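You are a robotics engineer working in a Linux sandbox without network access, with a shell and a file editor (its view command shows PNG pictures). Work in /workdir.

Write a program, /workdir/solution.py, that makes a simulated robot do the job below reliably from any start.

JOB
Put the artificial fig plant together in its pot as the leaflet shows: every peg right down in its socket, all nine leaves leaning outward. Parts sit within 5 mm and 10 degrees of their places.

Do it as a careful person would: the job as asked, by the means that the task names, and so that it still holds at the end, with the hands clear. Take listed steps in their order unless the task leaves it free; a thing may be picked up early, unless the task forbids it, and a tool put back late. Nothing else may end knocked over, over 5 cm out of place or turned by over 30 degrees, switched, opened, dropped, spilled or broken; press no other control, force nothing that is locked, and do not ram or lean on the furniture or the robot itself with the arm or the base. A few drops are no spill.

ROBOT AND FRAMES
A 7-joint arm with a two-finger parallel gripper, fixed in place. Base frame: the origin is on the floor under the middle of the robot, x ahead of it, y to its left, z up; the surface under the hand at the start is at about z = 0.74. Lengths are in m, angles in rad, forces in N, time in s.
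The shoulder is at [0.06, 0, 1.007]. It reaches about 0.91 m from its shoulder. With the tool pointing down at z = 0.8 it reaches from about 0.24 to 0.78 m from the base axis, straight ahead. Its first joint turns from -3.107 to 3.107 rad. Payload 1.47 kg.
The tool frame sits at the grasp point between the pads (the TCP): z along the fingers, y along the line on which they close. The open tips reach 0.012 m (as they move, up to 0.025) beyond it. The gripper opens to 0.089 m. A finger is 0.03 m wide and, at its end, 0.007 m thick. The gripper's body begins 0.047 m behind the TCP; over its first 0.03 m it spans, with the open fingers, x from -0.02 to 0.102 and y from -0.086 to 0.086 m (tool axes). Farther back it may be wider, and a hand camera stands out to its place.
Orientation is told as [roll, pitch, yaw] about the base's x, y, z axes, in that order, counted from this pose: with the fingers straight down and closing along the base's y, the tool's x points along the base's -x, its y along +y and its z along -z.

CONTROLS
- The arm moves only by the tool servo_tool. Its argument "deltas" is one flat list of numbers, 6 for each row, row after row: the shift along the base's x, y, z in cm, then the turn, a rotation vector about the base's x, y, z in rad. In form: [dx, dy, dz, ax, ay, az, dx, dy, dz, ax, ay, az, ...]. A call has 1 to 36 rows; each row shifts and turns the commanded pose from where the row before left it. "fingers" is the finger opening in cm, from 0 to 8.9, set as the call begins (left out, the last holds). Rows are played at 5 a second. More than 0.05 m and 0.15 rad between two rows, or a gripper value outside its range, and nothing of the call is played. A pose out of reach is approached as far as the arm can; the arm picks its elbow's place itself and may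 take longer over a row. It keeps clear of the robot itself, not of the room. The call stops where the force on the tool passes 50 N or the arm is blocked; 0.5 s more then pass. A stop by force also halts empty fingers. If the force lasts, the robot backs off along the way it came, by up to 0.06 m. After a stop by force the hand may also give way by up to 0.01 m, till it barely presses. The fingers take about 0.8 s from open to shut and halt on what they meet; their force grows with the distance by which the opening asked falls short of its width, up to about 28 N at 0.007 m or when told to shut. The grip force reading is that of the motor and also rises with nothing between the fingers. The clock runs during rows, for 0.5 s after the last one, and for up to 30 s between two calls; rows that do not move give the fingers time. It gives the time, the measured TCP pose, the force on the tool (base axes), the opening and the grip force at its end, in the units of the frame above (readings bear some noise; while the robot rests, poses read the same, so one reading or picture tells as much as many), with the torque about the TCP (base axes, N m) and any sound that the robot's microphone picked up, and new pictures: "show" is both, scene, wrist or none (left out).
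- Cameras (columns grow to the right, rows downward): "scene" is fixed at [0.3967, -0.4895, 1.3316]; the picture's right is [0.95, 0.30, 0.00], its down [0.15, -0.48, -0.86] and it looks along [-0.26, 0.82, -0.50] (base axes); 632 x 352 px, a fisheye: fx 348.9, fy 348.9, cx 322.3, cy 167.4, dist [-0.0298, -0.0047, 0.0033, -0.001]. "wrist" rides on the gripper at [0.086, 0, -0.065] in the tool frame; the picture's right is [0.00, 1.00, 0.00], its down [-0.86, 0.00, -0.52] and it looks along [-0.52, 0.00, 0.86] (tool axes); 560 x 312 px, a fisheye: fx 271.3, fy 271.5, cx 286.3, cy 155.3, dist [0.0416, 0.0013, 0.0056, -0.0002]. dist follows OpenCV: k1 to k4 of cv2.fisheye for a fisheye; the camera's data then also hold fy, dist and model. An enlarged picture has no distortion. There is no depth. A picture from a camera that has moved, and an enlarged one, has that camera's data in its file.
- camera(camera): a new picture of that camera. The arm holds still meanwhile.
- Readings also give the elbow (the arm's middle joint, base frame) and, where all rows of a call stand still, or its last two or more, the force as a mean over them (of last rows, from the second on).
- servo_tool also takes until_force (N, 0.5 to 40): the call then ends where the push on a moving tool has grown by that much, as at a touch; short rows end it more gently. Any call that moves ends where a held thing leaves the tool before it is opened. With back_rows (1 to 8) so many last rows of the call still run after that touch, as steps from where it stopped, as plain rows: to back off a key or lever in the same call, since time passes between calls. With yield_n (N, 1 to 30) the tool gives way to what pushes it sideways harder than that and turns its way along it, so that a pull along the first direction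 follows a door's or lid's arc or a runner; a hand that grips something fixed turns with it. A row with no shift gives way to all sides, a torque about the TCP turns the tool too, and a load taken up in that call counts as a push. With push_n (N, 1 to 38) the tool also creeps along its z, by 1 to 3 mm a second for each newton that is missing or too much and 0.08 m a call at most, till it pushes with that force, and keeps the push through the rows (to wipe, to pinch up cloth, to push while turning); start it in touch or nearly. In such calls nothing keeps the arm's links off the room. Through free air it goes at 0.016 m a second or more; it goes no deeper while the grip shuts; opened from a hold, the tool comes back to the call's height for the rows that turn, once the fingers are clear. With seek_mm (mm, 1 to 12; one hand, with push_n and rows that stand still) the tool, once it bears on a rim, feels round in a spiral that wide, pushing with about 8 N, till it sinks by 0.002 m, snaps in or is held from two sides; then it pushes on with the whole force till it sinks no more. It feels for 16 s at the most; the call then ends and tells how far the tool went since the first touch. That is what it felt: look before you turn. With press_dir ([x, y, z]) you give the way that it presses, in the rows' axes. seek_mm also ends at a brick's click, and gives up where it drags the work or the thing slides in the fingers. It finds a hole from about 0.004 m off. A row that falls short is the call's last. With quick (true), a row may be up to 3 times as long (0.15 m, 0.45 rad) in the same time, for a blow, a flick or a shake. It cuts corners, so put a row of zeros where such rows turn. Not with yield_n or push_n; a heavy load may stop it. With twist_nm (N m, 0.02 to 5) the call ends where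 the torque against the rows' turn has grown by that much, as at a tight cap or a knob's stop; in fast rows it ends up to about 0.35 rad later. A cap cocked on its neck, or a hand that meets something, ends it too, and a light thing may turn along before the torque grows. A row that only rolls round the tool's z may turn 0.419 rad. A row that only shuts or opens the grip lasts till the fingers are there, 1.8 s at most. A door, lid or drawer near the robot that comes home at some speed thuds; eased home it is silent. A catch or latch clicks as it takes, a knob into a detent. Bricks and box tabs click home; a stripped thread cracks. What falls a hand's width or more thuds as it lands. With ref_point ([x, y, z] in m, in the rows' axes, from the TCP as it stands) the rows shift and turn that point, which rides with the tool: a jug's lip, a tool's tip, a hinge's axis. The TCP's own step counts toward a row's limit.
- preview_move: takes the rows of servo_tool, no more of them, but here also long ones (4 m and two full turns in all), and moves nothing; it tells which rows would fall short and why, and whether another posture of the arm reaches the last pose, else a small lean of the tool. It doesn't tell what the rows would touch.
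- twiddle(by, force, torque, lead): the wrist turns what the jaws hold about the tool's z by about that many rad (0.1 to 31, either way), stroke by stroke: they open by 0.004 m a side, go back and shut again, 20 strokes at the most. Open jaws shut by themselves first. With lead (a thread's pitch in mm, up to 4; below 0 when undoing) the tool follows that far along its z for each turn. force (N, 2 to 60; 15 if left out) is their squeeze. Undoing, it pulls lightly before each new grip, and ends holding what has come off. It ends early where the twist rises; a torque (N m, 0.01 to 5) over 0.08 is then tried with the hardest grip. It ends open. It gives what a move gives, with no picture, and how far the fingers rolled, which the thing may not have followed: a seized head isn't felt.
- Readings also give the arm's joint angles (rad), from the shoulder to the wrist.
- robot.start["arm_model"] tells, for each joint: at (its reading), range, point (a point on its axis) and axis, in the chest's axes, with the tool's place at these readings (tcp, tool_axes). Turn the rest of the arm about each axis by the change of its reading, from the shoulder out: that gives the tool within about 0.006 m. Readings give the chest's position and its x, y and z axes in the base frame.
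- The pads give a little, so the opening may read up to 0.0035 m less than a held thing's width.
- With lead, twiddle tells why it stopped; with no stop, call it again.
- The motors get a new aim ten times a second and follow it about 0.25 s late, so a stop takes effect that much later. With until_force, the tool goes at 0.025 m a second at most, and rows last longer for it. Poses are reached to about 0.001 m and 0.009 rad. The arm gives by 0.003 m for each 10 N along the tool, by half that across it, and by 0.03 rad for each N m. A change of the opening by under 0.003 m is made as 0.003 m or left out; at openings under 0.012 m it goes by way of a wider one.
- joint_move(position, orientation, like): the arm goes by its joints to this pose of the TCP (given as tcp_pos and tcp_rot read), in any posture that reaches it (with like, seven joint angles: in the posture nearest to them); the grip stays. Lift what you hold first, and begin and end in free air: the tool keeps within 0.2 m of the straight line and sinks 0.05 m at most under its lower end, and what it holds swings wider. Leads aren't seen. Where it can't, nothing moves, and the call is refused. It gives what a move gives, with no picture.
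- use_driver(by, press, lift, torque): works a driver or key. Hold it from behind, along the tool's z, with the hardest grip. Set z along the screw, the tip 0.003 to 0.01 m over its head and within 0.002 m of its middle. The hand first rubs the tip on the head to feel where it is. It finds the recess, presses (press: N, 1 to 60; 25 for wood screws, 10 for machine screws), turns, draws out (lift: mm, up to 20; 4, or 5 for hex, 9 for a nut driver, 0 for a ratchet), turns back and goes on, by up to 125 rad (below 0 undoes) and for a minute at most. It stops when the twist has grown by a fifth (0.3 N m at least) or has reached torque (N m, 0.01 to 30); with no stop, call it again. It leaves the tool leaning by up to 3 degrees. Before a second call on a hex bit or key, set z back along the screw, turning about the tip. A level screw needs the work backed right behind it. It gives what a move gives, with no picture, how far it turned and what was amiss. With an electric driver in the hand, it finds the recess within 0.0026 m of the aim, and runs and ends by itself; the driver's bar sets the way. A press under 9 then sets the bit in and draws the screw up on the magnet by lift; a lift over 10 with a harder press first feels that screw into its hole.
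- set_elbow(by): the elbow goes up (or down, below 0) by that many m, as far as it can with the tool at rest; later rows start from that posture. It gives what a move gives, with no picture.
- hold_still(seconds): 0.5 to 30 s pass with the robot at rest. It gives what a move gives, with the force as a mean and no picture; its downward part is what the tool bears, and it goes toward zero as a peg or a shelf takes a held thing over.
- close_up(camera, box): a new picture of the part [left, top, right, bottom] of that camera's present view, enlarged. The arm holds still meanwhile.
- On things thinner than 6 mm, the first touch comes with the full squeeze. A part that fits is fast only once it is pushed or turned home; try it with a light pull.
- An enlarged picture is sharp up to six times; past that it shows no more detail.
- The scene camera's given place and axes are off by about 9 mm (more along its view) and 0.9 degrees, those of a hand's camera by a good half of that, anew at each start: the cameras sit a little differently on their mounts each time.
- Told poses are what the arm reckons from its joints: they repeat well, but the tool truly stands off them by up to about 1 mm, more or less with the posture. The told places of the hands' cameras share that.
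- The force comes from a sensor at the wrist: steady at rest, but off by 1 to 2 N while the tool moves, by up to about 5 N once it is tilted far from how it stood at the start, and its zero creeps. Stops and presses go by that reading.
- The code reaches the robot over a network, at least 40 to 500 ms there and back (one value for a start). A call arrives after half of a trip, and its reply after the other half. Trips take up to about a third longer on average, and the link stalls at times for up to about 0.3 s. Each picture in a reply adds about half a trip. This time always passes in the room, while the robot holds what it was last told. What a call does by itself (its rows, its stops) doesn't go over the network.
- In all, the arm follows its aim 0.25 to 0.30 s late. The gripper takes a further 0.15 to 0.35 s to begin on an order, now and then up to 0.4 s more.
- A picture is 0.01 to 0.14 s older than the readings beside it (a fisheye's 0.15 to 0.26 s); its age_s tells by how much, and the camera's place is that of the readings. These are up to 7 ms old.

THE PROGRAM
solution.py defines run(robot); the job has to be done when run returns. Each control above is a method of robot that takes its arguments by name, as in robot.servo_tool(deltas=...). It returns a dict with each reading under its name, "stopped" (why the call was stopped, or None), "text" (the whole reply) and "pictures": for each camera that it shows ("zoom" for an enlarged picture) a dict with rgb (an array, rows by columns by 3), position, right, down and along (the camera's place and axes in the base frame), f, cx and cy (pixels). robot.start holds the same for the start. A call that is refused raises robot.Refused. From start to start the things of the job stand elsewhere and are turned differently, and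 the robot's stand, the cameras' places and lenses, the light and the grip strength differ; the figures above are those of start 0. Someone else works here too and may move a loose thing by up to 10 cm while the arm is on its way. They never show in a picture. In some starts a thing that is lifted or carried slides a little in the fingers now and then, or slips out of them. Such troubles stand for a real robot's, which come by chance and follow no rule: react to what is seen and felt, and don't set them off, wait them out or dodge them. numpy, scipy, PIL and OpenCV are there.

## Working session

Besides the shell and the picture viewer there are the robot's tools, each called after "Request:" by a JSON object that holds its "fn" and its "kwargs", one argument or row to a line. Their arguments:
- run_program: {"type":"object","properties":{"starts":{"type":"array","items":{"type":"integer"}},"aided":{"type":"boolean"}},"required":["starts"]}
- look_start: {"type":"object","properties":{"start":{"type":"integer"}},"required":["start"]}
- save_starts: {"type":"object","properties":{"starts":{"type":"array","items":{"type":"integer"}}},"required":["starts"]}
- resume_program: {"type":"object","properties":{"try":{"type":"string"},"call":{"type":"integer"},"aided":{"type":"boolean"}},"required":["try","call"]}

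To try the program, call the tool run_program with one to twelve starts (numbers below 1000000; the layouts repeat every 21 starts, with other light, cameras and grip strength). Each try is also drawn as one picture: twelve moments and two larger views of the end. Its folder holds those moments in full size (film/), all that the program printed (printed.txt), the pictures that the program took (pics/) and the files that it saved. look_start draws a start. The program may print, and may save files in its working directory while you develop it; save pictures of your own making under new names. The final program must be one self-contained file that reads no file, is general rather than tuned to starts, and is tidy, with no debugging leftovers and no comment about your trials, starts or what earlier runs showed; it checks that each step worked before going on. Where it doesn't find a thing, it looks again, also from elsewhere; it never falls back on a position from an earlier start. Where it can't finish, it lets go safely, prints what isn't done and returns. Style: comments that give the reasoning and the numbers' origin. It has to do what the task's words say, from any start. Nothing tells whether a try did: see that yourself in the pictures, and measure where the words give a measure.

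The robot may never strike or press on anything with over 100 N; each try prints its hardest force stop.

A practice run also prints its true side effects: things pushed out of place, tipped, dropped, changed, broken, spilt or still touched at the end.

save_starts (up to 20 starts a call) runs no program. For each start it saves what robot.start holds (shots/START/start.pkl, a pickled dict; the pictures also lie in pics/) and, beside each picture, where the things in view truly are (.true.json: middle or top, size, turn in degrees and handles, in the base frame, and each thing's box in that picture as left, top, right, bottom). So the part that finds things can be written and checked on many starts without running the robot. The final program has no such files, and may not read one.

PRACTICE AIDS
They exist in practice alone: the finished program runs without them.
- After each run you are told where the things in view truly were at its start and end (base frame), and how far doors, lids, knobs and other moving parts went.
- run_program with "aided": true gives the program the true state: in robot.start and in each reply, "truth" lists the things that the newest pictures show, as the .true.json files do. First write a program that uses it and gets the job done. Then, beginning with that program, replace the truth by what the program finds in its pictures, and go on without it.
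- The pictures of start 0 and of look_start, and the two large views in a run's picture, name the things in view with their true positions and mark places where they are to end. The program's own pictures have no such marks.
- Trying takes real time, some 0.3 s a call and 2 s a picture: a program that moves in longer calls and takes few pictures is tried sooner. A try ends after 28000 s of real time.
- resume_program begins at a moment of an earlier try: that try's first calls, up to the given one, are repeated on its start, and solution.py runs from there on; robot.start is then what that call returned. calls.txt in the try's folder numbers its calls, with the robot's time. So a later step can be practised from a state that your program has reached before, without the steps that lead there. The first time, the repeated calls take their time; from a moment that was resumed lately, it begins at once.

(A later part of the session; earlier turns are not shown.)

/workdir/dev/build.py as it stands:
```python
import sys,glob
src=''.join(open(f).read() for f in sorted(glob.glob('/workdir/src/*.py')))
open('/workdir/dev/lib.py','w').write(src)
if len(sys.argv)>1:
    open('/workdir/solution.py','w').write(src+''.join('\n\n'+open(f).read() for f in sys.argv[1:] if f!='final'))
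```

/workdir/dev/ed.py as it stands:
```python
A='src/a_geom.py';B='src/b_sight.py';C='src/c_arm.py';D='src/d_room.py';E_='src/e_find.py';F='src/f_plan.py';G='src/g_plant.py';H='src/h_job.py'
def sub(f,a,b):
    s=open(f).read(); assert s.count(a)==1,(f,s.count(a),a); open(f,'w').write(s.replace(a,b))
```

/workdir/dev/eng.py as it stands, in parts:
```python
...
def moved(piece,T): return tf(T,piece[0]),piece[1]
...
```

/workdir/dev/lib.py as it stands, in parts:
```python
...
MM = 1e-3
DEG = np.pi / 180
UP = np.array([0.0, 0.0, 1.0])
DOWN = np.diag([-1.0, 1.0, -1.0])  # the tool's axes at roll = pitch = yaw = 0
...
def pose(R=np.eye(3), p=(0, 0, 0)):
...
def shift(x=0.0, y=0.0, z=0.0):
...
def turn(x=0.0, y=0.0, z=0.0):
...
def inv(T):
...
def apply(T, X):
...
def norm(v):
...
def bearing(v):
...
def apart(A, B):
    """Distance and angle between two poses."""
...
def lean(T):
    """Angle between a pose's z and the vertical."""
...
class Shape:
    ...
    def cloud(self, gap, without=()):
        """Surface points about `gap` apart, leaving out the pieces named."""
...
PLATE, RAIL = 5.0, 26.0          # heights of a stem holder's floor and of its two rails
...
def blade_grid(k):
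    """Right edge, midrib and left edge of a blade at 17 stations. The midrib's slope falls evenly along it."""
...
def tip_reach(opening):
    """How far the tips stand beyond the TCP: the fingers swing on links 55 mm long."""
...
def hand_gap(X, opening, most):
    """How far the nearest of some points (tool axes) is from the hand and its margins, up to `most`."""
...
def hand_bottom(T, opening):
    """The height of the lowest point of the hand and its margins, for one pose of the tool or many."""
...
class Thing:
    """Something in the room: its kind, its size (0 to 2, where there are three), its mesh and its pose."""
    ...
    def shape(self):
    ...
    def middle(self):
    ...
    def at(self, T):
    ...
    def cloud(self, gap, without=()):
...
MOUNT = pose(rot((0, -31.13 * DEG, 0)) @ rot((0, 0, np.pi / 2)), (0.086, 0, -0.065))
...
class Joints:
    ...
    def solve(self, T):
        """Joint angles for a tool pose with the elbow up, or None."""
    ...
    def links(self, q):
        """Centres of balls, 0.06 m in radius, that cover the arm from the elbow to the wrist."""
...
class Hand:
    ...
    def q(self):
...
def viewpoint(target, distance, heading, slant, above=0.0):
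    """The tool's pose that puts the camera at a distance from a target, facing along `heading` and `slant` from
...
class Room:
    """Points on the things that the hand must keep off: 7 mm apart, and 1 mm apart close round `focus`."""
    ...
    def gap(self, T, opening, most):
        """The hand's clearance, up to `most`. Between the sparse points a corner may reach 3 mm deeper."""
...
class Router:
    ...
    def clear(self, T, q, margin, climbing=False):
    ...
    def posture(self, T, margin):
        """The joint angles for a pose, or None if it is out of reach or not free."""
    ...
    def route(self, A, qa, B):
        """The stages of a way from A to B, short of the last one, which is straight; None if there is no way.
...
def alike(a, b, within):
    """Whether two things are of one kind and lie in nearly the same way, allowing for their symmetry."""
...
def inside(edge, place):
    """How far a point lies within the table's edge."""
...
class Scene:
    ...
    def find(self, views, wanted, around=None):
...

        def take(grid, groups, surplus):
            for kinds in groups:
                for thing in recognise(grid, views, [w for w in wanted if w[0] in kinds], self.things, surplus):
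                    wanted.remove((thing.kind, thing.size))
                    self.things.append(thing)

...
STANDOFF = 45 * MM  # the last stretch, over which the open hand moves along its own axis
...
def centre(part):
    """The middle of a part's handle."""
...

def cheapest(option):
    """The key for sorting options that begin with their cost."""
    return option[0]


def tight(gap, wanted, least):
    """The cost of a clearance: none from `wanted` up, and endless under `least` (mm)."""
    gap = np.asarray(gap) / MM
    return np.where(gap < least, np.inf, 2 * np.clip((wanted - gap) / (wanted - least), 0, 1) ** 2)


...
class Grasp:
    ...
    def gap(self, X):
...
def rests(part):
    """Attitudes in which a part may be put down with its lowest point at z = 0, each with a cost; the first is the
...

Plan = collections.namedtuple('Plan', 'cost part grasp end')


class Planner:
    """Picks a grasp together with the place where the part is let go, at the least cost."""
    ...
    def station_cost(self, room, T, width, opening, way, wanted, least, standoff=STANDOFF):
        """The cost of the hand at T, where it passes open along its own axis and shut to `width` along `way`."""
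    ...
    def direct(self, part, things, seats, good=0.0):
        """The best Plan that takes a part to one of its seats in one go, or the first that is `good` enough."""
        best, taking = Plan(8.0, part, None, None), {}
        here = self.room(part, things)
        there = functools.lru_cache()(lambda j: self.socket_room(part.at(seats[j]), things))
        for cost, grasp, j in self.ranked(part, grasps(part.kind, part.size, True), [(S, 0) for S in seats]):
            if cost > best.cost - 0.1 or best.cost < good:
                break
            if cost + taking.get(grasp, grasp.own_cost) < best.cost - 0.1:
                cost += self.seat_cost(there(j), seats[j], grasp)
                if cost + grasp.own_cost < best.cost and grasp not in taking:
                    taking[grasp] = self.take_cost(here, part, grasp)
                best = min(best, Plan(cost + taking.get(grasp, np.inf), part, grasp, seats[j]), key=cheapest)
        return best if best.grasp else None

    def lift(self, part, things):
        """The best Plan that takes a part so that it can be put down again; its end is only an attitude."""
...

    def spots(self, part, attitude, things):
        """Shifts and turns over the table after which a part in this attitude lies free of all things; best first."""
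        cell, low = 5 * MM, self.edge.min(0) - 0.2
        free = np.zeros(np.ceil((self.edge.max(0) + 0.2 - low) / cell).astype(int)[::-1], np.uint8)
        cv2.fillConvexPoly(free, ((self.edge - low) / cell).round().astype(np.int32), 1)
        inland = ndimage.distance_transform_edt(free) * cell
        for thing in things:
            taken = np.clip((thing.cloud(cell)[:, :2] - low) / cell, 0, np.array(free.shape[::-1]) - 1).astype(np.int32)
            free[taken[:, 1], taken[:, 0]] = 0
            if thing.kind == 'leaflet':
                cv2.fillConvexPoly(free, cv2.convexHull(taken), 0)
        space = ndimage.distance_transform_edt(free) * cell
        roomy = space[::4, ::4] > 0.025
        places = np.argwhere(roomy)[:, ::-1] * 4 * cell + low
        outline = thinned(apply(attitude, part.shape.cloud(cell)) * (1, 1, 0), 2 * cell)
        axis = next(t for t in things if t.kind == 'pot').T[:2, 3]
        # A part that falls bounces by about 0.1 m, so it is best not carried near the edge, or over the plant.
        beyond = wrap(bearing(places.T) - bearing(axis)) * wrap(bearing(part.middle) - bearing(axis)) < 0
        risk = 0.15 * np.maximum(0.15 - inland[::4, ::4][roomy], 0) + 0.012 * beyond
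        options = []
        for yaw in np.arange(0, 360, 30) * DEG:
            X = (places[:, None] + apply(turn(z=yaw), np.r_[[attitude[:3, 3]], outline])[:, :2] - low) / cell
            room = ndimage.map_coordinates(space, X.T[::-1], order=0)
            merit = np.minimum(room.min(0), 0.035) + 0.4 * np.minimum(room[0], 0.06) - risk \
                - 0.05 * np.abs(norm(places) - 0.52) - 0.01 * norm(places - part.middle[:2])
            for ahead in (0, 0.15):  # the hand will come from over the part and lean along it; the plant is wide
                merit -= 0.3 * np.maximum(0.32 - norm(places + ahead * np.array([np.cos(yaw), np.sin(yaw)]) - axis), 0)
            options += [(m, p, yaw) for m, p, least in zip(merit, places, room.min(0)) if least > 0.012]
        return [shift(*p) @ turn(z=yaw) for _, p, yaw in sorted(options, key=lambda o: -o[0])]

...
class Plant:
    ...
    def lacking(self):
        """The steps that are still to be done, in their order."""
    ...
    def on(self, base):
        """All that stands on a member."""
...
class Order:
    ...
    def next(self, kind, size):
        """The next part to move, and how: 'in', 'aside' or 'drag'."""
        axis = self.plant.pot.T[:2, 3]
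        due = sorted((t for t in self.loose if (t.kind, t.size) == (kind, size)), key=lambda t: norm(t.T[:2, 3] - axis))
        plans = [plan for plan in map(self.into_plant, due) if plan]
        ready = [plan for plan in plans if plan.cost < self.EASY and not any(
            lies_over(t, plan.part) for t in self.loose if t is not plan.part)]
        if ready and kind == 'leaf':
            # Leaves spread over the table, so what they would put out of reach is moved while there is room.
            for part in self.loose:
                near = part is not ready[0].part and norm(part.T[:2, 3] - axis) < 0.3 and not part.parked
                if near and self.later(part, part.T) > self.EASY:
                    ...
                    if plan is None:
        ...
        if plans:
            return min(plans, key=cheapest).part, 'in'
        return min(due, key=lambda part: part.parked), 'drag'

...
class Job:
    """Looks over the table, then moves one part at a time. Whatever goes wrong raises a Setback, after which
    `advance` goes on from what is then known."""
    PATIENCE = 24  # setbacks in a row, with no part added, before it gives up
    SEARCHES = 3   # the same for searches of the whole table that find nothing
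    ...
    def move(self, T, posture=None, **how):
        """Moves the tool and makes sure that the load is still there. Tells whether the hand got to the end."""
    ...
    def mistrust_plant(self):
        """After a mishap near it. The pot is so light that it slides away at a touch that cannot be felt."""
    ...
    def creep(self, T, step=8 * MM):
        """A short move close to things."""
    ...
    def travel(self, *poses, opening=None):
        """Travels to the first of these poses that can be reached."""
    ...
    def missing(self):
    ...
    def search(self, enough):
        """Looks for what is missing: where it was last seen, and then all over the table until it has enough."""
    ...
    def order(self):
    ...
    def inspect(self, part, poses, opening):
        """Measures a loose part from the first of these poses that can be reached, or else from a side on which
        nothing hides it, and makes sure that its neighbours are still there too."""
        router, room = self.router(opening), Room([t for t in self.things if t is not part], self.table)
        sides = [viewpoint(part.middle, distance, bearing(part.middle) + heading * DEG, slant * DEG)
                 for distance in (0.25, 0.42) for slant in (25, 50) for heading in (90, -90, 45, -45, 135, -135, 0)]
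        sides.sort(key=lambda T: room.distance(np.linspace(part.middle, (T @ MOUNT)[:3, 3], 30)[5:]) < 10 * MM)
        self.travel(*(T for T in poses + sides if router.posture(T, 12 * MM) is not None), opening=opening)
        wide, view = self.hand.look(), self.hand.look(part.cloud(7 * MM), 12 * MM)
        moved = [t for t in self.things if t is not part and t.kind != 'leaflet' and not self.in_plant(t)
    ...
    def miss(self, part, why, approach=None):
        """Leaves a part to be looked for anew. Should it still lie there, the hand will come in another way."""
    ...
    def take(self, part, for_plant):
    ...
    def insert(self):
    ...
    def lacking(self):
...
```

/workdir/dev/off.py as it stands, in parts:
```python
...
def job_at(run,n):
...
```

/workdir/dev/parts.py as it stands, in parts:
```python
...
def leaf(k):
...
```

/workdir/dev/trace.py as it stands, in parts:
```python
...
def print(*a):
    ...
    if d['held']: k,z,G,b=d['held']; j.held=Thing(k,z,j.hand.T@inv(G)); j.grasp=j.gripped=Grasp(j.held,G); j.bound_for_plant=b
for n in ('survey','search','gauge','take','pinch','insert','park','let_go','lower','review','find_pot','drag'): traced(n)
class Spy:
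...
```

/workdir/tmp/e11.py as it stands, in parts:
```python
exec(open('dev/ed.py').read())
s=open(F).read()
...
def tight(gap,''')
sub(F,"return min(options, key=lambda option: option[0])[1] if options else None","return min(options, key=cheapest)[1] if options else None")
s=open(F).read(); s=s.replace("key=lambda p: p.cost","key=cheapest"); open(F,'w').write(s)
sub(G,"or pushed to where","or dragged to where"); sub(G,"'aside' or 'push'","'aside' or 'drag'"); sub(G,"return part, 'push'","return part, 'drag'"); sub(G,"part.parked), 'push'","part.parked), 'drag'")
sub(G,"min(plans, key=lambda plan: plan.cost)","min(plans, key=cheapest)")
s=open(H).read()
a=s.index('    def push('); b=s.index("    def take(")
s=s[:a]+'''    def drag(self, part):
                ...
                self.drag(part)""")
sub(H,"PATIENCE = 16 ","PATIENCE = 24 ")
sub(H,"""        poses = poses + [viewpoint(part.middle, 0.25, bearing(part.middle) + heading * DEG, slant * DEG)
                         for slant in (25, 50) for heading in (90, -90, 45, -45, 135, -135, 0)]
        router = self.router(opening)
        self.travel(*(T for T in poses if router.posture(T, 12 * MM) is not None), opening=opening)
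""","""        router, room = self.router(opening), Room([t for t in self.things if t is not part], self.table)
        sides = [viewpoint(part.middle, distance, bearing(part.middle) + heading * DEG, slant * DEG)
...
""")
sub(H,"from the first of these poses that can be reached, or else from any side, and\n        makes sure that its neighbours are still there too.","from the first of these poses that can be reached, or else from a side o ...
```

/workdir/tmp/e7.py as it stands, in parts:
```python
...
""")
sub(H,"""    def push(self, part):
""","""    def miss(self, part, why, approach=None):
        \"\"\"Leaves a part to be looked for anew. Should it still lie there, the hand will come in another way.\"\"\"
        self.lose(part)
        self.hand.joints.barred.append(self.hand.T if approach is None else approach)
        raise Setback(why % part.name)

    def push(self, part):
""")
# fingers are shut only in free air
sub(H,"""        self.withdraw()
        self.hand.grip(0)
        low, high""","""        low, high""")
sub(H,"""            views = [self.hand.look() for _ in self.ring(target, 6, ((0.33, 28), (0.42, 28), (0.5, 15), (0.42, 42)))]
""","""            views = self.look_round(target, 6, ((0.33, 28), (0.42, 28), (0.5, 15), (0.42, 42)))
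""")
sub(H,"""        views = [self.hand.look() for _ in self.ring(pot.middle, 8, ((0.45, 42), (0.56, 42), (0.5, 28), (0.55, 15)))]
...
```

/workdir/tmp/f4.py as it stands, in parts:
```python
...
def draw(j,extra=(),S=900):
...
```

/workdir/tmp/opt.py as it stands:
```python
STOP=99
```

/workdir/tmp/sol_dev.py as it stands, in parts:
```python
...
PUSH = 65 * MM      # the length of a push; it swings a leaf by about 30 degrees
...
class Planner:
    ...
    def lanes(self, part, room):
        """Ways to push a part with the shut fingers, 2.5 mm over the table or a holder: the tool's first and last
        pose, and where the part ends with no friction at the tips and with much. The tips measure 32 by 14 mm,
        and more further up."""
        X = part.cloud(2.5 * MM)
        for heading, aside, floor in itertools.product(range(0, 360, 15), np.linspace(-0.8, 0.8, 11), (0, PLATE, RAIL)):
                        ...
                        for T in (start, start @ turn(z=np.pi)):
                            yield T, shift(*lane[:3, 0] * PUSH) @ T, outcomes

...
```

```bash
cd /workdir && cp -r src src_drag_unused && cp src_bak_042/*.py src/ && sed -i "s/'find_pot','drag'/'find_pot','push'/" dev/trace.py && cat > tmp/e12.py <<'EOF'
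exec(open('dev/ed.py').read())
sub(F,"def tight(gap,",'''def cheapest(option):
    """The key for sorting options that begin with their cost."""
    return option[0]


def tight(gap,''')
s=open(F).read(); s=s.replace("key=lambda p: p.cost","key=cheapest").replace("key=lambda option: option[0]","key=cheapest"); open(F,'w').write(s)
sub(G,"min(plans, key=lambda plan: plan.cost)","min(plans, key=cheapest)")
sub(F,"Plan = collections.namedtuple('Plan', 'cost part grasp end')\n","Plan = collections.namedtuple('Plan', 'cost part grasp end')\nPush = collections.namedtuple('Push', 'start end opening outcomes')  # the tool's poses, and where the part may end\n")
sub(F,'''        """Ways to push a part with the shut fingers, 2.5 mm over the table or a holder: the tool's first and last
        pose, and where the part ends with no friction at the tips and with much. The tips measure 32 by 14 mm,
        and more further up. Upright, the tool reaches 0.78 m; it leans to get further, by 0.25 m for each rad,
        and it leans `sideways` (rad)."""''','''        """Pushes with the shut fingers, 2.5 mm over the table or a holder; their outcomes are with no friction at
        the tips and with much. The tips measure 32 by 14 mm, and more further up. Upright, the tool reaches
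        0.78 m; it leans to get further, by 0.25 m for each rad, and it leans `sideways` (rad)."""''')
sub(F,"yield T, shift(*lane[:3, 0] * PUSH) @ T, outcomes","yield Push(T, shift(*lane[:3, 0] * PUSH) @ T, 0.0, outcomes)")
s=open(F).read()
a=s.index('    def push('); b=s.index("    def spots(")
s=s[:a]+'''    def tows(self, leaf, room):
        """Pushes with the open fingers astride the waist of a blade, which is 0.65 of its width. They don't squeeze
        it, but the broad end cannot pass between them, so the leaf follows towards its tip or sideways."""
        X, blade = leaf.cloud(2.5 * MM), apply(leaf.T, blade_grid(leaf.size) * MM)
        opening = 0.7 * norm(blade[:, 0] - blade[:, 2]).max() * norm(leaf.T[:2, 1]) + 4 * MM
        along = bearing(blade[10, ::2].mean(0) - blade[4, ::2].mean(0))
        for pitch, floor in itertools.product((0, 15, -15, 30, -30, 45, -45), (0, PLATE, RAIL)):
            tool = turn(z=along) @ turn(y=pitch * DEG) @ pose(DOWN) @ shift(z=-tip_reach(opening))
            start = shift(*blade[4, ::2, :2].mean(0), self.table + (floor + 2) * MM - hand_bottom(tool, opening)) @ tool
            caught = blade[7, ::2, 2].min() > self.table + (floor + 2) * MM
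            if caught and hand_gap(apply(inv(start), X), opening, 2 * MM) > MM and room.gap(start, opening, MM) > -3 * MM:
                for heading, length in itertools.product(range(-90, 91, 30), (0.05, 0.09, 0.13)):
                    way = shift(*apply(turn(z=along + heading * DEG), np.array([length, 0, 0])))
                    for T in (start, start @ turn(z=np.pi)):
                        yield Push(T, way @ T, opening, [leaf.at(way @ leaf.T)])

    def push(self, part, things):
        """The Push after which a part can most likely be taken, or None."""
        room, others = Room(things, self.table), cKDTree(np.concatenate([t.cloud(2.5 * MM) for t in things]))
        behind = np.outer(np.linspace(1, 2, 20), next(t for t in things if t.kind == 'pot').middle[:2])

        @functools.lru_cache()
        def crowding(moved):
            """The cost of the part running into other things (not what it lies on), or of its handle ending near
            them, behind the plant or far out."""
            if inside(self.edge, moved.middle) < min(inside(self.edge, part.middle), part.shape.radius):
                return np.inf
            X = np.linspace(moved.cloud(2.5 * MM), part.cloud(2.5 * MM), 5, endpoint=False) + UP * 5 * MM
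            met, end = np.isfinite(others.query(X, distance_upper_bound=2 * MM)[0]).sum(1).max(), centre(moved)
            return (0.1 * met - 150 * min(room.distance(end + UP * 0.012), 0.05)
                    + 30 * max(0.3 - norm(end[:2] - behind).min(), 0) + 60 * max(norm(end[:2]) - 0.75, 0))

        def best(pushes):
            rated = []
            for cost, push in sorted(((max(map(crowding, push.outcomes)), push) for push in pushes), key=cheapest):
                if len(rated) < 10 and not any(alike(push.outcomes[0], p.outcomes[0], 6 * MM) for _, p in rated):
                    for A, B in ((push.start, push.end), (push.end, push.start)):
                        if cost < np.inf:
                            near, way = Room(things, self.table, apply(A, UP * tip_reach(0))), (B - A)[:3, 3]
                            cost += self.station_cost(near, A, push.opening, push.opening, way / 2 / STANDOFF, 3, 1)
                    if cost < np.inf:
                        plans = [self.lift(moved, things) for moved in push.outcomes]
                        rated.append((cost + np.mean([plan.cost if plan else 20 for plan in plans]), push))
            return min(rated, key=cheapest)[1] if rated else None

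        # A tow is surer. Behind the plant, the wrist has to lean to one side so that the forearm passes it.
        ways = [self.tows(part, room)] * (part.kind == 'leaf') + [self.lanes(part, room, s) for s in (0, 0.5, -0.5)]
        return next(filter(None, map(best, ways)), None)

'''+s[b:]
open(F,'w').write(s)
s=open(H).read()
a=s.index('    def push('); b=s.index("    def take(")
s=s[:a]+'''    def push(self, part):
        """Pushes a part that cannot be taken as it lies, and then looks for it anew."""
        part.parked += 1
        self.inspect(part, [], 0.0)
        push = self.planner.push(part, [t for t in self.things if t is not part])
        if push is None:
            self.miss(part, 'no way to move the %s')
        self.travel(push.start @ shift(z=-STANDOFF), opening=push.opening)
        self.way_back = self.hand.T
        self.creep(push.start)
        self.move(push.end, step=4 * MM, rest=1, until_force=10)
        self.way_back, part.T = self.hand.T @ shift(z=-STANDOFF), push.outcomes[0].T
        self.mistrust_plant()
        self.miss(part, 'the %s had to be pushed free', push.start)

'''+s[b:]
open(H,'w').write(s)
sub(H,"PATIENCE = 16 ","PATIENCE = 24 ")
sub(H,"""        poses = poses + [viewpoint(part.middle, 0.25, bearing(part.middle) + heading * DEG, slant * DEG)
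                         for slant in (25, 50) for heading in (90, -90, 45, -45, 135, -135, 0)]
        router = self.router(opening)
        self.travel(*(T for T in poses if router.posture(T, 12 * MM) is not None), opening=opening)
""","""        router, room = self.router(opening), Room([t for t in self.things if t is not part], self.table)
        sides = [viewpoint(part.middle, distance, bearing(part.middle) + heading * DEG, slant * DEG)
                 for distance in (0.25, 0.42) for slant in (25, 50) for heading in (90, -90, 45, -45, 135, -135, 0)]
        sides.sort(key=lambda T: room.distance(np.linspace(part.middle, (T @ MOUNT)[:3, 3], 30)[5:]) < 10 * MM)
        self.travel(*(T for T in poses + sides if router.posture(T, 12 * MM) is not None), opening=opening)
""")
sub(H,"from the first of these poses that can be reached, or else from any side, and\n        makes sure that its neighbours are still there too.","from the first of these poses that can be reached, or else from a side on which\n        nothing hides it, and makes sure that its neighbours are still there too.")
EOF
python tmp/e12.py && python dev/build.py && awk 'length>120' src/*.py
cat > tmp/f7.py <<'EOF'
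import sys; sys.path.insert(0,'/workdir/tmp')
from f4 import *
ims=[]
for a in sys.argv[1:]:
    run,n=a.split(':'); j=job_at(run,int(n)); part,how=j.order().next(*j.lacking[0]); P=j.planner; extra=[]
    for it in range(4):
        things=[t for t in j.things if t is not part]
        t0=time.time(); p=P.push(part,things); print(a,part.name,how,part.middle.round(2),p and (p.start[:3,3].round(3),(p.end-p.start)[:3,3].round(3),p.start[:3,2].round(2),round(p.opening,3)),round(time.time()-t0,1))
        if not p: break
        j.hand.reply['joint angles']=j.hand.joints.solve(j.hand.T)
        print('   route',j.router().route(j.hand.T,j.hand.q,p[0]@shift(z=-STANDOFF)) is not None)
        extra+=[(part.cloud(2.5*MM),(255,100,255)),(np.linspace(apply(p[0],UP*0.025),apply(p[0],UP*-0.2),200),(255,0,0))]
        part.T=p.outcomes[0].T; part,how=j.order().next(*j.lacking[0]); print('   then',part.name,how)
        if how!='push': break
    im=draw(j,extra,S=900); ims.append(im[50:700])
while len(ims)%2: ims.append(ims[0]*0+255)
cv2.imwrite('tmp/a.png',np.vstack([np.hstack(ims[k:k+2]) for k in range(0,len(ims),2)]))
EOF
python - <<'EOF'
import sys; sys.path.insert(0,'/workdir/dev')
from lib import *
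for k in range(3):
    p=Thing('leaf',k); r=rests(p)
    for T in (r[0][0],r[-1][0]):
        B=apply(T,blade_grid(k)*MM)/MM; print(k,'edge',B[:,0,2].round().astype(int).tolist(),'rib',B[:,1,2].round().astype(int).tolist())
EOF
python tmp/f7.py 042_start137:930 042_start137:1482 042_start139:815 042_start141:659
```

```text
            if caught and hand_gap(apply(inv(start), X), opening, 2 * MM) > MM and room.gap(start, opening, MM) > -3 * MM:
0 edge [26, 29, 31, 31, 30, 29, 29, 29, 26, 23, 22, 21, 16, 10, 6, 3, 1] rib [26, 26, 27, 26, 26, 25, 24, 23, 21, 18, 16, 12, 9, 6, 4, 1, 0]
0 edge [6, 4, 1, 0, 1, 2, 1, 0, 2, 5, 5, 6, 10, 16, 19, 22, 24] rib [6, 6, 6, 5, 5, 5, 6, 7, 8, 10, 12, 14, 17, 20, 22, 24, 24]
1 edge [20, 22, 24, 24, 23, 22, 23, 23, 21, 18, 18, 17, 13, 8, 5, 3, 1] rib [20, 20, 20, 20, 20, 19, 19, 17, 16, 14, 12, 10, 8, 5, 3, 2, 1]
1 edge [7, 5, 2, 2, 2, 2, 1, 0, 1, 3, 2, 3, 6, 10, 13, 15, 16] rib [7, 7, 6, 6, 5, 5, 5, 5, 6, 7, 8, 10, 11, 13, 15, 16, 17]
2 edge [14, 15, 17, 17, 16, 16, 16, 16, 15, 13, 13, 12, 9, 5, 3, 2, 0] rib [14, 14, 14, 14, 14, 14, 13, 12, 11, 10, 8, 7, 5, 3, 2, 1, 0]
2 edge [6, 5, 3, 2, 2, 2, 1, 1, 1, 3, 2, 2, 5, 7, 9, 11, 12] rib [7, 6, 6, 5, 5, 4, 4, 5, 5, 5, 6, 7, 8, 10, 11, 12, 12]
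042_start137:930 medium leaf push [ 0.61 -0.22  0.76] (array([ 0.561, -0.215,  0.769]), array([ 0.   , -0.065,  0.   ]), array([ 0.16,  0.45, -0.88]), 0.0) 8.4
   route True
   then medium leaf push
042_start137:930 medium leaf push [ 0.62 -0.25  0.76] (array([ 0.56 , -0.266,  0.767]), array([ 0.046, -0.046,  0.   ]), array([ 0.,  0., -1.]), 0.0) 5.8
   route True
   then medium leaf aside
042_start137:1482 medium leaf push [ 0.63 -0.19  0.76] (array([ 0.587, -0.216,  0.769]), array([0.065, 0.   , 0.   ]), array([ 0.14,  0.46, -0.88]), 0.0) 7.2
   route True
   then medium leaf push
042_start137:1482 medium leaf push [ 0.65 -0.2   0.76] (array([ 0.607, -0.226,  0.769]), array([0.065, 0.   , 0.   ]), array([ 0.14,  0.46, -0.88]), 0.0) 5.0
   route True
   then medium leaf push
042_start137:1482 medium leaf push [ 0.67 -0.21  0.76] (array([ 0.61 , -0.225,  0.771]), array([0.065, 0.   , 0.   ]), array([ 0.14,  0.46, -0.88]), 0.0) 4.1
   route True
   then medium leaf push
042_start137:1482 medium leaf push [ 0.71 -0.21  0.76] None 2.3
042_start139:815 medium leaf push [0.66 0.42 0.76] None 10.9
042_start141:659 large leaf push [0.55 0.74 0.77] None 16.8
```

```bash
cd /workdir && python - <<'EOF'
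exec(open('dev/ed.py').read())
s=open(F).read()
a=s.index('    def tows('); b=s.index("    def push(")
s=s[:a]+'''    def tows(self, leaf, room):
        """Pushes with the open fingers astride the waist of a blade, 0.87 of its width apart. They don't squeeze
        it, but its broad end cannot pass between them, so the leaf follows towards its tip."""
        X, blade = leaf.cloud(2.5 * MM), apply(leaf.T, blade_grid(leaf.size)[:, ::2] * MM)
        opening = 0.87 * norm(blade[:, 0, :2] - blade[:, 1, :2]).max()
        along = bearing(blade[10].mean(0) - blade[4].mean(0))
        for pitch, floor, k in itertools.product((0, 15, -15, 30, -30, 45, -45), (0, PLATE, RAIL), (6, 4)):
            height = self.table + (floor + 2.5) * MM
            tool = turn(z=along) @ turn(y=pitch * DEG) @ pose(DOWN) @ shift(z=-tip_reach(opening))
            start = shift(*blade[k, :, :2].mean(0), height - hand_bottom(tool, opening)) @ tool
            if (blade[9:11, :, 2].max(0).min() > height - 2 * MM and room.gap(start, opening, MM) > -3 * MM
                    and hand_gap(apply(inv(start), X), opening, 2 * MM) > MM):
                for heading, length in itertools.product(range(-40, 41, 20), (0.06, 0.1, 0.14)):
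                    way = apply(turn(z=along + heading * DEG), np.array([length, 0, 0]))
                    outcome = leaf.at(shift(*way * (1 - 0.015 / length)) @ leaf.T)  # at first the fingers run idle
                    for T in (start, start @ turn(z=np.pi)):
                        yield Push(T, shift(*way) @ T, opening, [outcome])

'''+s[b:]
open(F,'w').write(s)
sub(H,"""        self.move(push.end, step=4 * MM, rest=1, until_force=10)
""","""        self.move(shift(z=-5 * MM) @ push.start, step=0.8 * MM, rest=1, until_force=2)  # a blade may lie flat on the top
        self.move(push.end @ inv(push.start) @ self.hand.T, step=4 * MM, rest=1, until_force=10)
""")
EOF
python dev/build.py; awk 'length>120' src/*.py; python tmp/f7.py 042_start137:930 042_start137:1482 042_start139:815 042_start141:659
cat > dev/towtest.py <<'EOF'
RND=np.random.default_rng(1)
_tows=Planner.tows; WANT=[0]
def tows(self,leaf,room):
    o=list(_tows(self,leaf,room)); d=[abs(180-lean(p.start)/DEG-WANT[0]) for p in o]
    return [p for p,e in zip(o,d) if e<min(d)+1 and norm((p.end-p.start)[:3,3])<0.07]
Planner.tows=tows
_ppush=Planner.push; LASTP=['']
def ppush(self,part,things):
    p=_ppush(self,part,things); LASTP[0]=p and 'lean %.0f open %.0f'%(180-lean(p.start)/DEG,p.opening/MM); return p
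Planner.push=ppush
def refind(self):
    before=list(self.things); self.search(lambda: not self.missing()); return [t for t in self.things if t not in before and t.kind=='leaf'][0]
def build(self):
    part=max((t for t in self.things if t.kind=='leaf'),key=lambda t:lean(t.T))
    for WANT[0] in (0,30,45,15):
        m0,T0=part.middle,part.T
        try: self.push(part)
        except Setback as e:
            if 'pushed free' not in str(e): print(e)
            if part in self.things: continue
        self.doubt=False; plan=part.middle-m0; part=refind(self); self.hand.joints.barred.clear()
        print('TOW',part.name,'tilt %.0f'%(lean(T0)/DEG),LASTP[0],'plan',np.round(plan[:2]/MM).tolist(),'got',np.round((part.middle-m0)[:2]/MM).tolist(),'turned %.0f'%(apart(T0,part.T)[1]/DEG))
Job.build=build; Job.SEARCHES=1
EOF
ls runs/043_start143/state_* | head -5; EXTRA=dev/towtest.py python dev/opt.py 99 runs/043_start143/state_123.pkl
```

```text
        self.move(shift(z=-5 * MM) @ push.start, step=0.8 * MM, rest=1, until_force=2)  # a blade may lie flat on the top
042_start137:930 medium leaf push [ 0.61 -0.22  0.76] (array([ 0.601, -0.229,  0.768]), array([-0.046, -0.132,  0.   ]), array([ 0.45,  0.55, -0.71]), np.float64(0.052)) 2.7
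   route True
   then medium leaf aside
042_start137:1482 medium leaf push [ 0.63 -0.19  0.76] (array([ 0.587, -0.216,  0.769]), array([0.065, 0.   , 0.   ]), array([ 0.14,  0.46, -0.88]), 0.0) 6.1
   route True
   then medium leaf push
042_start137:1482 medium leaf push [ 0.65 -0.2   0.76] (array([ 0.607, -0.226,  0.769]), array([0.065, 0.   , 0.   ]), array([ 0.14,  0.46, -0.88]), 0.0) 3.6
   route True
   then medium leaf push
042_start137:1482 medium leaf push [ 0.67 -0.21  0.76] (array([ 0.61 , -0.225,  0.771]), array([0.065, 0.   , 0.   ]), array([ 0.14,  0.46, -0.88]), 0.0) 3.6
   route True
   then medium leaf push
042_start137:1482 medium leaf push [ 0.71 -0.21  0.76] None 2.2
042_start139:815 medium leaf push [0.66 0.42 0.76] None 10.4
042_start141:659 large leaf push [0.55 0.74 0.77] None 15.2
runs/043_start143/state_123.pkl
runs/043_start143/state_144.pkl
runs/043_start143/state_167.pkl
runs/043_start143/state_211.pkl
runs/043_start143/state_244.pkl
```

Request:
{"fn": "resume_program", "kwargs": {
  "try": "043_start143",
  "call": 123,
  "aided": true
}}

```text
start 143: the program ran to its end; ended at 343 s after 118 calls; force stops 0; side effects: none; picture: runs/045_start143/film.png
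truly, at the start (base frame, m): white plant pot middle [0.539, -0.149, 0.784], turned -68.0 degrees; gravel bed middle [0.366, -0.152, 0.748], turned -175.0 degrees; long trunk piece middle [0.36, 0.031, 0.782], turned -51.0 degrees; large plastic leaf middle [0.638, 0.039, 0.797], turned -2.0 degrees; large plastic leaf middle [0.675, 0.147, 0.747], turned -17.0 degrees; large plastic leaf middle [0.723, 0.35, 0.744], turned 70.0 degrees; medium trunk piece middle [0.513, 0.139, 0.782], turned -19.0 degrees; medium plastic leaf middle [0.556, -0.375, 0.753], turned -157.0 degrees; medium plastic leaf middle [0.56, -0.483, 0.754], turned 147.0 degrees; medium plastic leaf middle [0.561, -0.664, 0.744], turned -170.0 degrees; short trunk piece middle [0.334, 0.211, 0.774], turned -12.0 degrees; small plastic leaf middle [0.452, -0.307, 0.797], turned 2.0 degrees; small plastic leaf middle [0.328, -0.361, 0.744], turned 152.0 degrees; small plastic leaf middle [0.455, -0.435, 0.797], turned 2.0 degrees; plastic bud middle [0.43, -0.5, 0.784], turned -88.0 degrees; stem holder middle [0.535, 0.13, 0.753], turned -92.0 degrees
truly, at the end (base frame, m): white plant pot middle [0.539, -0.149, 0.784], turned -68.0 degrees; gravel bed middle [0.366, -0.152, 0.748], turned -175.0 degrees; long trunk piece middle [0.36, 0.031, 0.782], turned -51.0 degrees; medium plastic leaf middle [0.35, -0.486, 0.76], turned 71.0 degrees; medium plastic leaf middle [0.558, -0.48, 0.754], turned 145.0 degrees; medium plastic leaf middle [0.561, -0.664, 0.744], turned -170.0 degrees; short trunk piece middle [0.334, 0.211, 0.774], turned -12.0 degrees; small plastic leaf middle [0.453, -0.303, 0.797], turned 0.0 degrees; small plastic leaf middle [0.328, -0.361, 0.744], turned 152.0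 degrees; small plastic leaf middle [0.454, -0.431, 0.797], turned 0.0 degrees; plastic bud middle [0.428, -0.495, 0.784], turned -89.0 degrees; stem holder middle [0.5, -0.399, 0.753], turned -90.0 degrees
196 TOW medium leaf tilt 131 lean 0 open 52 plan [-24.0, 37.0] got [-22.0, 29.0] turned 5
247 TOW medium leaf tilt 131 lean 5 open 0 plan [-31.0, 29.0] got [-47.0, 37.0] turned 5
296 TOW medium leaf tilt 131 lean 1 open 0 plan [-13.0, 20.0] got [-11.0, 22.0] turned 29
339 TOW medium leaf tilt 131 lean 15 open 52 plan [-19.0, 40.0] got [-19.0, 42.0] turned 5
343 Not done. Still to be put in: gravel bed, long trunk, large leaf, large leaf, large leaf, medium trunk, medium leaf, medium leaf, medium leaf, short trunk, small leaf, small leaf, small leaf, bud
lacking 14 cpu 19 MB 229 152
```

```bash
cd /workdir && cat > tmp/f14.py <<'EOF'
import sys; sys.path.insert(0,'/workdir/tmp')
from f4 import *
for a in sys.argv[1:]:
    run,n=a.split(':'); j=job_at(run,int(n)); part,how=j.order().next(*j.lacking[0]); P=j.planner
    things=[t for t in j.things if t is not part]; room=Room(things,j.table); seen=[]
    print(a,part.middle.round(3),part.T[:3,3].round(3),lean(part.T)/DEG,part.T[:3,1].round(2),inside(P.edge,part.middle),(apply(part.T,blade_grid(part.size)[9:11,::2]*MM)[...,2]-j.table).round(4).tolist())
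    for p in P.tows(part,room):
        if any(np.allclose(p.start,s) for s in seen): continue
        seen.append(p.start); T=p.start
        g=min(room.gap(T@shift(z=-b),p.opening,6*MM) for b in (0,0.02,0.045)); q=P.joints.solve(T)
        print(T[:3,3].round(3),T[:3,2].round(2),'gap %.1f'%(g/MM),q is not None and (round(room.distance(P.joints.links(q)),3),q.round(2).tolist()),P.station_cost(room,T,p.opening,p.opening,UP*0,3,1))
EOF
python tmp/f14.py 042_start141:659 042_start137:1482 042_start137:1023 | cut -c1-170
```

```text
042_start141:659 [0.548 0.743 0.765] [0.57  0.802 0.766] 148.88656550659485 [-0.94  0.34  0.01] 0.0907755114979141 [[-0.0001, 0.0006], [-0.0011, -0.0005]]
042_start137:1482 [ 0.634 -0.194  0.758] [ 0.59  -0.167  0.752] 130.53690330975104 [-0.51 -0.86  0.  ] 0.2727522766592954 [[0.0019, 0.002], [0.0019, 0.002]]
[ 0.639 -0.197  0.769] [-0.43  0.26 -0.87] gap -11.0 False inf
[ 0.639 -0.197  0.769] [-0.43  0.26 -0.87] gap -15.0 False inf
042_start137:1023 [ 0.609 -0.191  0.758] [ 0.591 -0.143  0.757] 135.04262824385583 [-0.94 -0.35 -0.  ] 0.2980314589946034 [[-0.0, -0.0], [-0.0006, -0.0006]]
```

```bash
cd /workdir && python - <<'EOF'
exec(open('dev/ed.py').read())
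s=open(F).read()
a=s.index("        for pitch, floor, k in itertools.product("); b=s.index("                for heading, length in")
s=s[:a]+'''        for pitch, station in itertools.product((0, 15, -15, 30, -30, 42, -42, 52, -52), (6, 4)):
            tool = turn(z=along) @ turn(y=pitch * DEG) @ pose(DOWN) @ shift(z=-tip_reach(opening))
            tool = shift(*blade[station, :, :2].mean(0), self.table - hand_bottom(tool, opening)) @ tool
            starts = (shift(z=(floor + 2.5) * MM) @ tool for floor in (0, PLATE, RAIL))
            start = next((T for T in starts if room.gap(T, opening, MM) > -3 * MM), None)
            if start is not None and hand_gap(apply(inv(start), X), opening, 2 * MM) > MM:
'''+s[b:]
open(F,'w').write(s)
sub(H,"""        self.move(shift(z=-5 * MM) @ push.start, step=0.8 * MM, rest=1, until_force=2)  # a blade may lie flat on the top
""","""        # A blade may lie flat, so the tips go down until they just touch what it lies on.
        self.move(shift(z=-5 * MM) @ push.start, step=0.8 * MM, rest=1, until_force=2)
""")
EOF
python dev/build.py; awk 'length>120' src/*.py; python tmp/f14.py 042_start141:659 | cut -c1-170;  python tmp/f7.py 042_start137:930 042_start137:1023 042_start139:815 042_start141:659
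```

```text
042_start141:659 [0.548 0.743 0.765] [0.57  0.802 0.766] 148.88656550659485 [-0.94  0.34  0.01] 0.0907755114979141 [[-0.0001, 0.0006], [-0.0011, -0.0005]]
[0.548 0.744 0.763] [ 0.  0. -1.] gap 6.0 False inf
[0.548 0.744 0.763] [ 0.  0. -1.] gap 6.0 False inf
[0.554 0.759 0.763] [ 0.  0. -1.] gap 6.0 False inf
[0.554 0.759 0.763] [ 0.  0. -1.] gap 6.0 False inf
[0.547 0.739 0.765] [ 0.09  0.24 -0.97] gap 6.0 False inf
[0.547 0.739 0.765] [ 0.09  0.24 -0.97] gap 6.0 False inf
[0.552 0.755 0.765] [ 0.09  0.24 -0.97] gap 6.0 False inf
[0.552 0.755 0.765] [ 0.09  0.24 -0.97] gap 6.0 False inf
[0.55  0.749 0.765] [-0.09 -0.24 -0.97] gap 6.0 False inf
[0.55  0.749 0.765] [-0.09 -0.24 -0.97] gap 6.0 False inf
[0.556 0.764 0.765] [-0.09 -0.24 -0.97] gap 6.0 False inf
[0.556 0.764 0.765] [-0.09 -0.24 -0.97] gap 6.0 False inf
[0.545 0.734 0.767] [ 0.17  0.47 -0.87] gap 6.0 False inf
[0.545 0.734 0.767] [ 0.17  0.47 -0.87] gap 6.0 False inf
[0.551 0.75  0.767] [ 0.17  0.47 -0.87] gap 6.0 False inf
[0.551 0.75  0.767] [ 0.17  0.47 -0.87] gap 6.0 False inf
[0.552 0.753 0.767] [-0.17 -0.47 -0.87] gap 6.0 False inf
[0.552 0.753 0.767] [-0.17 -0.47 -0.87] gap 6.0 False inf
[0.557 0.769 0.767] [-0.17 -0.47 -0.87] gap 6.0 False inf
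[0.557 0.769 0.767] [-0.17 -0.47 -0.87] gap 6.0 False inf
[0.544 0.731 0.767] [ 0.23  0.63 -0.74] gap -12.4 False inf
[0.544 0.731 0.767] [ 0.23  0.63 -0.74] gap -12.4 False inf
[0.549 0.747 0.767] [ 0.23  0.63 -0.74] gap -0.4 False inf
[0.549 0.747 0.767] [ 0.23  0.63 -0.74] gap -0.4 False inf
[0.553 0.756 0.772] [-0.23 -0.63 -0.74] gap 6.0 False inf
[0.553 0.756 0.772] [-0.23 -0.63 -0.74] gap 6.0 False inf
[0.558 0.772 0.772] [-0.23 -0.63 -0.74] gap 6.0 False inf
[0.558 0.772 0.772] [-0.23 -0.63 -0.74] gap 6.0 False inf
[0.543 0.729 0.766] [ 0.27  0.74 -0.62] gap -23.2 False inf
[0.543 0.729 0.766] [ 0.27  0.74 -0.62] gap -23.2 False inf
[0.549 0.745 0.766] [ 0.27  0.74 -0.62] gap -12.3 False inf
[0.549 0.745 0.766] [ 0.27  0.74 -0.62] gap -12.3 False inf
[0.554 0.759 0.793] [-0.27 -0.74 -0.62] gap 6.0 False inf
[0.554 0.759 0.793] [-0.27 -0.74 -0.62] gap 6.0 False inf
[0.559 0.774 0.793] [-0.27 -0.74 -0.62] gap 6.0 False inf
[0.559 0.774 0.793] [-0.27 -0.74 -0.62] gap 6.0 False inf
042_start137:930 medium leaf push [ 0.61 -0.22  0.76] (array([ 0.595, -0.236,  0.769]), array([ 0.002, -0.14 ,  0.   ]), array([ 0.32,  0.39, -0.87]), np.float64(0.052)) 2.7
   route True
   then medium leaf aside
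042_start137:1023 medium leaf push [ 0.61 -0.19  0.76] (array([ 0.615, -0.208,  0.769]), array([-0.02 , -0.057,  0.   ]), array([-0.18,  0.47, -0.87]), np.float64(0.052)) 2.0
   route True
   then medium leaf aside
042_start139:815 medium leaf push [0.66 0.42 0.76] None 10.7
042_start141:659 large leaf push [0.55 0.74 0.77] None 18.3
```

```bash
cd /workdir && for r in runs/03[5-9]* runs/04[0-2]*; do grep -m1 -H " PUSH " $r/log.txt 2>/dev/null | cut -c1-120; done
```

```text
runs/036_start109/log.txt: 950.1 #756 PUSH bud [ 0.421 -0.265  0.75 ] tilt 86
runs/036_start117/log.txt: 304.3 #212 PUSH medium leaf [ 0.537 -0.324  0.756] tilt 54
runs/039_start126/log.txt: 784.6 #503 PUSH medium trunk [0.405 0.132 0.763] tilt 89
runs/039_start128/log.txt:1372.8 #1010 PUSH medium leaf [0.52  0.082 0.733] tilt 15
runs/039_start130/log.txt: 453.4 #364 PUSH large leaf [0.82  0.273 0.766] tilt 149
runs/039_start131/log.txt: 815.3 #642 PUSH medium leaf [ 0.499 -0.089  0.727] tilt 42
runs/039_start132/log.txt: 713.8 #507 PUSH medium trunk [0.423 0.188 0.766] tilt 108
runs/040_start130/log.txt: 454.4 #365 PUSH large leaf [0.82  0.273 0.766] tilt 149
runs/041_start131/log.txt: 845.6 #669 PUSH medium leaf [0.613 0.288 0.74 ] tilt 112
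runs/042_start137/log.txt:1314.7 #930 PUSH medium leaf [ 0.64  -0.182  0.752] tilt 131
runs/042_start138/log.txt: 316.0 #238 PUSH medium leaf [ 0.536 -0.325  0.755] tilt 54
runs/042_start139/log.txt:1083.8 #781 PUSH medium leaf [0.712 0.398 0.752] tilt 130
runs/042_start141/log.txt: 843.6 #638 PUSH large leaf [0.582 0.786 0.765] tilt 149
```

```bash
cd /workdir && sed -i 's/range(4):/range(2):/' tmp/f7.py; for a in 036_start109:756 036_start117:212 039_start126:503 039_start130:364 039_start132:507 041_start131:669 042_start138:238 042_start141:638; do python tmp/f7.py $a 2>&1 | tail -6 | cut -c1-200; done; grep -n -A12 "#238 PUSH" runs/042_start138/log.txt | cut -c1-140 | head -5;  dev/lg 042_start138 "Setback|PUSH|TAKE" 120 | head
```

```text
036_start109:756 bud push [ 0.42 -0.28  0.75] (array([ 0.429, -0.334,  0.772]), array([0.033, 0.056, 0.   ]), array([ 0.,  0., -1.]), 0.0) 6.3
   route True
   then bud push
036_start109:756 bud push [ 0.42 -0.26  0.75] (array([ 0.426, -0.311,  0.772]), array([0.017, 0.063, 0.   ]), array([ 0.,  0., -1.]), 0.0) 5.0
   route True
   then bud push
036_start117:212 medium leaf push [ 0.56 -0.37  0.75] (array([ 0.556, -0.366,  0.792]), array([ 0.091, -0.042,  0.   ]), array([ 0.,  0., -1.]), np.float64(0.052)) 3.8
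   route True
   then medium leaf aside
039_start126:503 medium trunk push [0.39 0.13 0.76] (array([0.336, 0.109, 0.793]), array([0.065, 0.   , 0.   ]), array([ 0.,  0., -1.]), 0.0) 10.1
   route True
   then medium trunk aside
039_start130:364 large leaf push [0.76 0.3  0.77] (array([0.707, 0.269, 0.772]), array([0.   , 0.065, 0.   ]), array([ 0.28, -0.4 , -0.87]), 0.0) 70.0
   route True
   then medium trunk aside
039_start132:507 medium trunk push [0.43 0.2  0.76] (array([0.404, 0.166, 0.793]), array([0.063, 0.017, 0.   ]), array([ 0.,  0., -1.]), 0.0) 8.5
   route True
   then medium trunk aside
041_start131:669 medium leaf push [0.64 0.25 0.75] (array([0.63 , 0.236, 0.795]), array([-0.016, -0.099,  0.   ]), array([ 0.13, -0.22, -0.97]), np.float64(0.04)) 3.2
   route True
   then small leaf aside
042_start138:238 medium leaf push [ 0.56 -0.37  0.75] (array([ 0.556, -0.367,  0.791]), array([ 0.091, -0.042,  0.   ]), array([ 0.,  0., -1.]), np.float64(0.052)) 3.7
   route True
   then medium leaf aside
042_start141:638 large leaf push [0.55 0.73 0.76] (array([0.536, 0.722, 0.766]), array([-0.082, -0.113,  0.   ]), array([ 0.46,  0.64, -0.62]), np.float64(0.065)) 28.8
   route True
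   then large leaf aside
330: 316.0 #238 PUSH medium leaf [ 0.536 -0.325  0.755] tilt 54
331- 316.0 #239    servo 4 {} p [0.4308, 0.2932, 0.9596] F [0.3, 0.4, -0.1] w 0.02   q [0.6, -0.0, 0.08, 2.07, -0.03, 1.04, -1.92]
332- 322.5 #240    joint 0 {} p [0.5765, 0.1125, 0.968] F [-0.3, 0.7, 0.5] w 0.02   q [0.24, 0.18, -0.02, 1.82, -0.04, 1.12, -0.77] like [0.
333- 324.8 #241    joint 0 {} p [0.6227, -0.1355, 0.9681] F [0.3, 0.0, 0.1] w 0.02   q [-0.22, 0.35, 0.02, 1.58, -0.08, 1.19, 0.39] like [-0
334- 327.1 #242    joint 0 {} p [0.5428, -0.3934, 0.9601] F [0.5, 0.3, 0.2] w 0.02   q [-0.64, 0.54, -0.02, 1.33, -0.1, 1.27, 1.54] like [0.
 114.5 #95 TAKE gravel bed [ 0.36 -0.005 0.74 ] tilt 1 True
 157.9 #126 TAKE long trunk [0.605 0.048 0.764] tilt 0 True
 199.4 #157 TAKE medium leaf [ 0.559 -0.239 0.751] tilt 52 False
 227.5 #177 >> Setback: the medium leaf slipped out of the fingers.
 266.9 #208 TAKE small leaf [ 0.415 -0.134 0.75 ] tilt 62 False
 316.0 #238 PUSH medium leaf [ 0.536 -0.325 0.755] tilt 54
 355.5 #250 >> Setback: the medium leaf had to be pushed free.
 401.1 #288 TAKE medium leaf [ 0.543 -0.185 0.749] tilt 52 False
 453.9 #318 TAKE medium leaf [ 0.532 -0.273 0.75 ] tilt 54 False
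 486.5 #339 >> Setback: the medium leaf slipped out of the fingers.
```

```bash
cd /workdir && python - <<'EOF'
exec(open('dev/ed.py').read())
s=open(F).read()
a=s.index('''            """The cost of the part running into'''); b=s.index("        def best(")
s=s[:a]+'''            """The cost of the part running into other things (not what it lies on), or of its handle ending near
            them, behind the plant or far out. What it runs into may be shoved along, and 5 cm is the task's limit."""
            X, end = np.linspace(part.cloud(2.5 * MM), moved.cloud(2.5 * MM), 12) + UP * 5 * MM, centre(moved)
            met = np.isfinite(others.query(X, distance_upper_bound=2 * MM)[0]).sum(1)
            shove = np.maximum.accumulate(met > met[0] + 4).mean() * norm(moved.middle - part.middle)
            if shove > 0.035 or inside(self.edge, moved.middle) < min(inside(self.edge, part.middle), part.shape.radius):
                return np.inf
            return (100 * shove - 150 * min(room.distance(end + UP * 0.012), 0.05)
                    + 30 * max(0.3 - norm(end[:2] - behind).min(), 0) + 60 * max(norm(end[:2]) - 0.75, 0))

'''+s[b:]
open(F,'w').write(s)
sub(F,"""            if shove > 0.035 or inside(self.edge, moved.middle) < min(inside(self.edge, part.middle), part.shape.radius):
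""","""            if shove > 0.035 or inside(self.edge, moved.middle) < inland:
""")
sub(F,"""        behind = np.outer(""","""        inland = min(inside(self.edge, part.middle), part.shape.radius)
        behind = np.outer(""")
sub(F,"""            starts = (shift(z=(floor + 2.5) * MM) @ tool for floor in (0, PLATE, RAIL))
""","""            starts = (shift(z=(floor + 2.5) * MM) @ tool for floor in (0, PLATE, RAIL) if floor * MM < catch + 4 * MM)
""")
sub(F,"""        along = bearing(blade[10].mean(0) - blade[4].mean(0))
""","""        along, catch = bearing(blade[10].mean(0) - blade[4].mean(0)), blade[9, :, 2].min() - self.table
""")
EOF
python dev/build.py; awk 'length>120' src/*.py; for a in 036_start109:756 039_start126:503 039_start132:507 041_start131:669 042_start137:930 042_start141:638 042_start138:238; do python tmp/f7.py $a 2>&1 | tail -6 | cut -c1-200; done; ls runs/042_start138/v*_2[34][0-9]_*
```

```text
036_start109:756 bud push [ 0.42 -0.28  0.75] (array([ 0.429, -0.334,  0.772]), array([0.033, 0.056, 0.   ]), array([ 0.,  0., -1.]), 0.0) 3.1
   route True
   then bud push
036_start109:756 bud push [ 0.42 -0.26  0.75] (array([ 0.425, -0.305,  0.776]), array([0.017, 0.063, 0.   ]), array([-0.25, -0.41, -0.88]), 0.0) 7.7
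   route True
   then bud push
039_start126:503 medium trunk push [0.39 0.13 0.76] (array([0.343, 0.098, 0.793]), array([0.056, 0.032, 0.   ]), array([ 0.,  0., -1.]), 0.0) 13.7
   route True
   then medium trunk aside
039_start132:507 medium trunk push [0.43 0.2  0.76] (array([0.398, 0.172, 0.793]), array([0.063, 0.017, 0.   ]), array([ 0.,  0., -1.]), 0.0) 12.2
   route True
   then medium trunk aside
041_start131:669 medium leaf push [0.64 0.25 0.75] None 1.8
042_start137:930 medium leaf push [ 0.61 -0.22  0.76] (array([ 0.595, -0.236,  0.769]), array([ 0.002, -0.14 ,  0.   ]), array([ 0.32,  0.39, -0.87]), np.float64(0.052)) 2.6
   route True
   then medium leaf aside
042_start141:638 large leaf push [0.55 0.73 0.76] (array([0.536, 0.722, 0.766]), array([-0.082, -0.113,  0.   ]), array([ 0.46,  0.64, -0.62]), np.float64(0.065)) 29.8
   route True
   then large leaf aside
042_start138:238 medium leaf push [ 0.56 -0.37  0.75] (array([ 0.554, -0.363,  0.793]), array([ 0.091, -0.042,  0.   ]), array([ 0.34, -0.71, -0.62]), np.float64(0.052)) 1.0
   route True
   then medium leaf aside
runs/042_start138/v038_233_park_small_leaf.jpg
runs/042_start138/v039_238_let_go_small_leaf.jpg
runs/042_start138/v040_246_push_medium_leaf.jpg
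```

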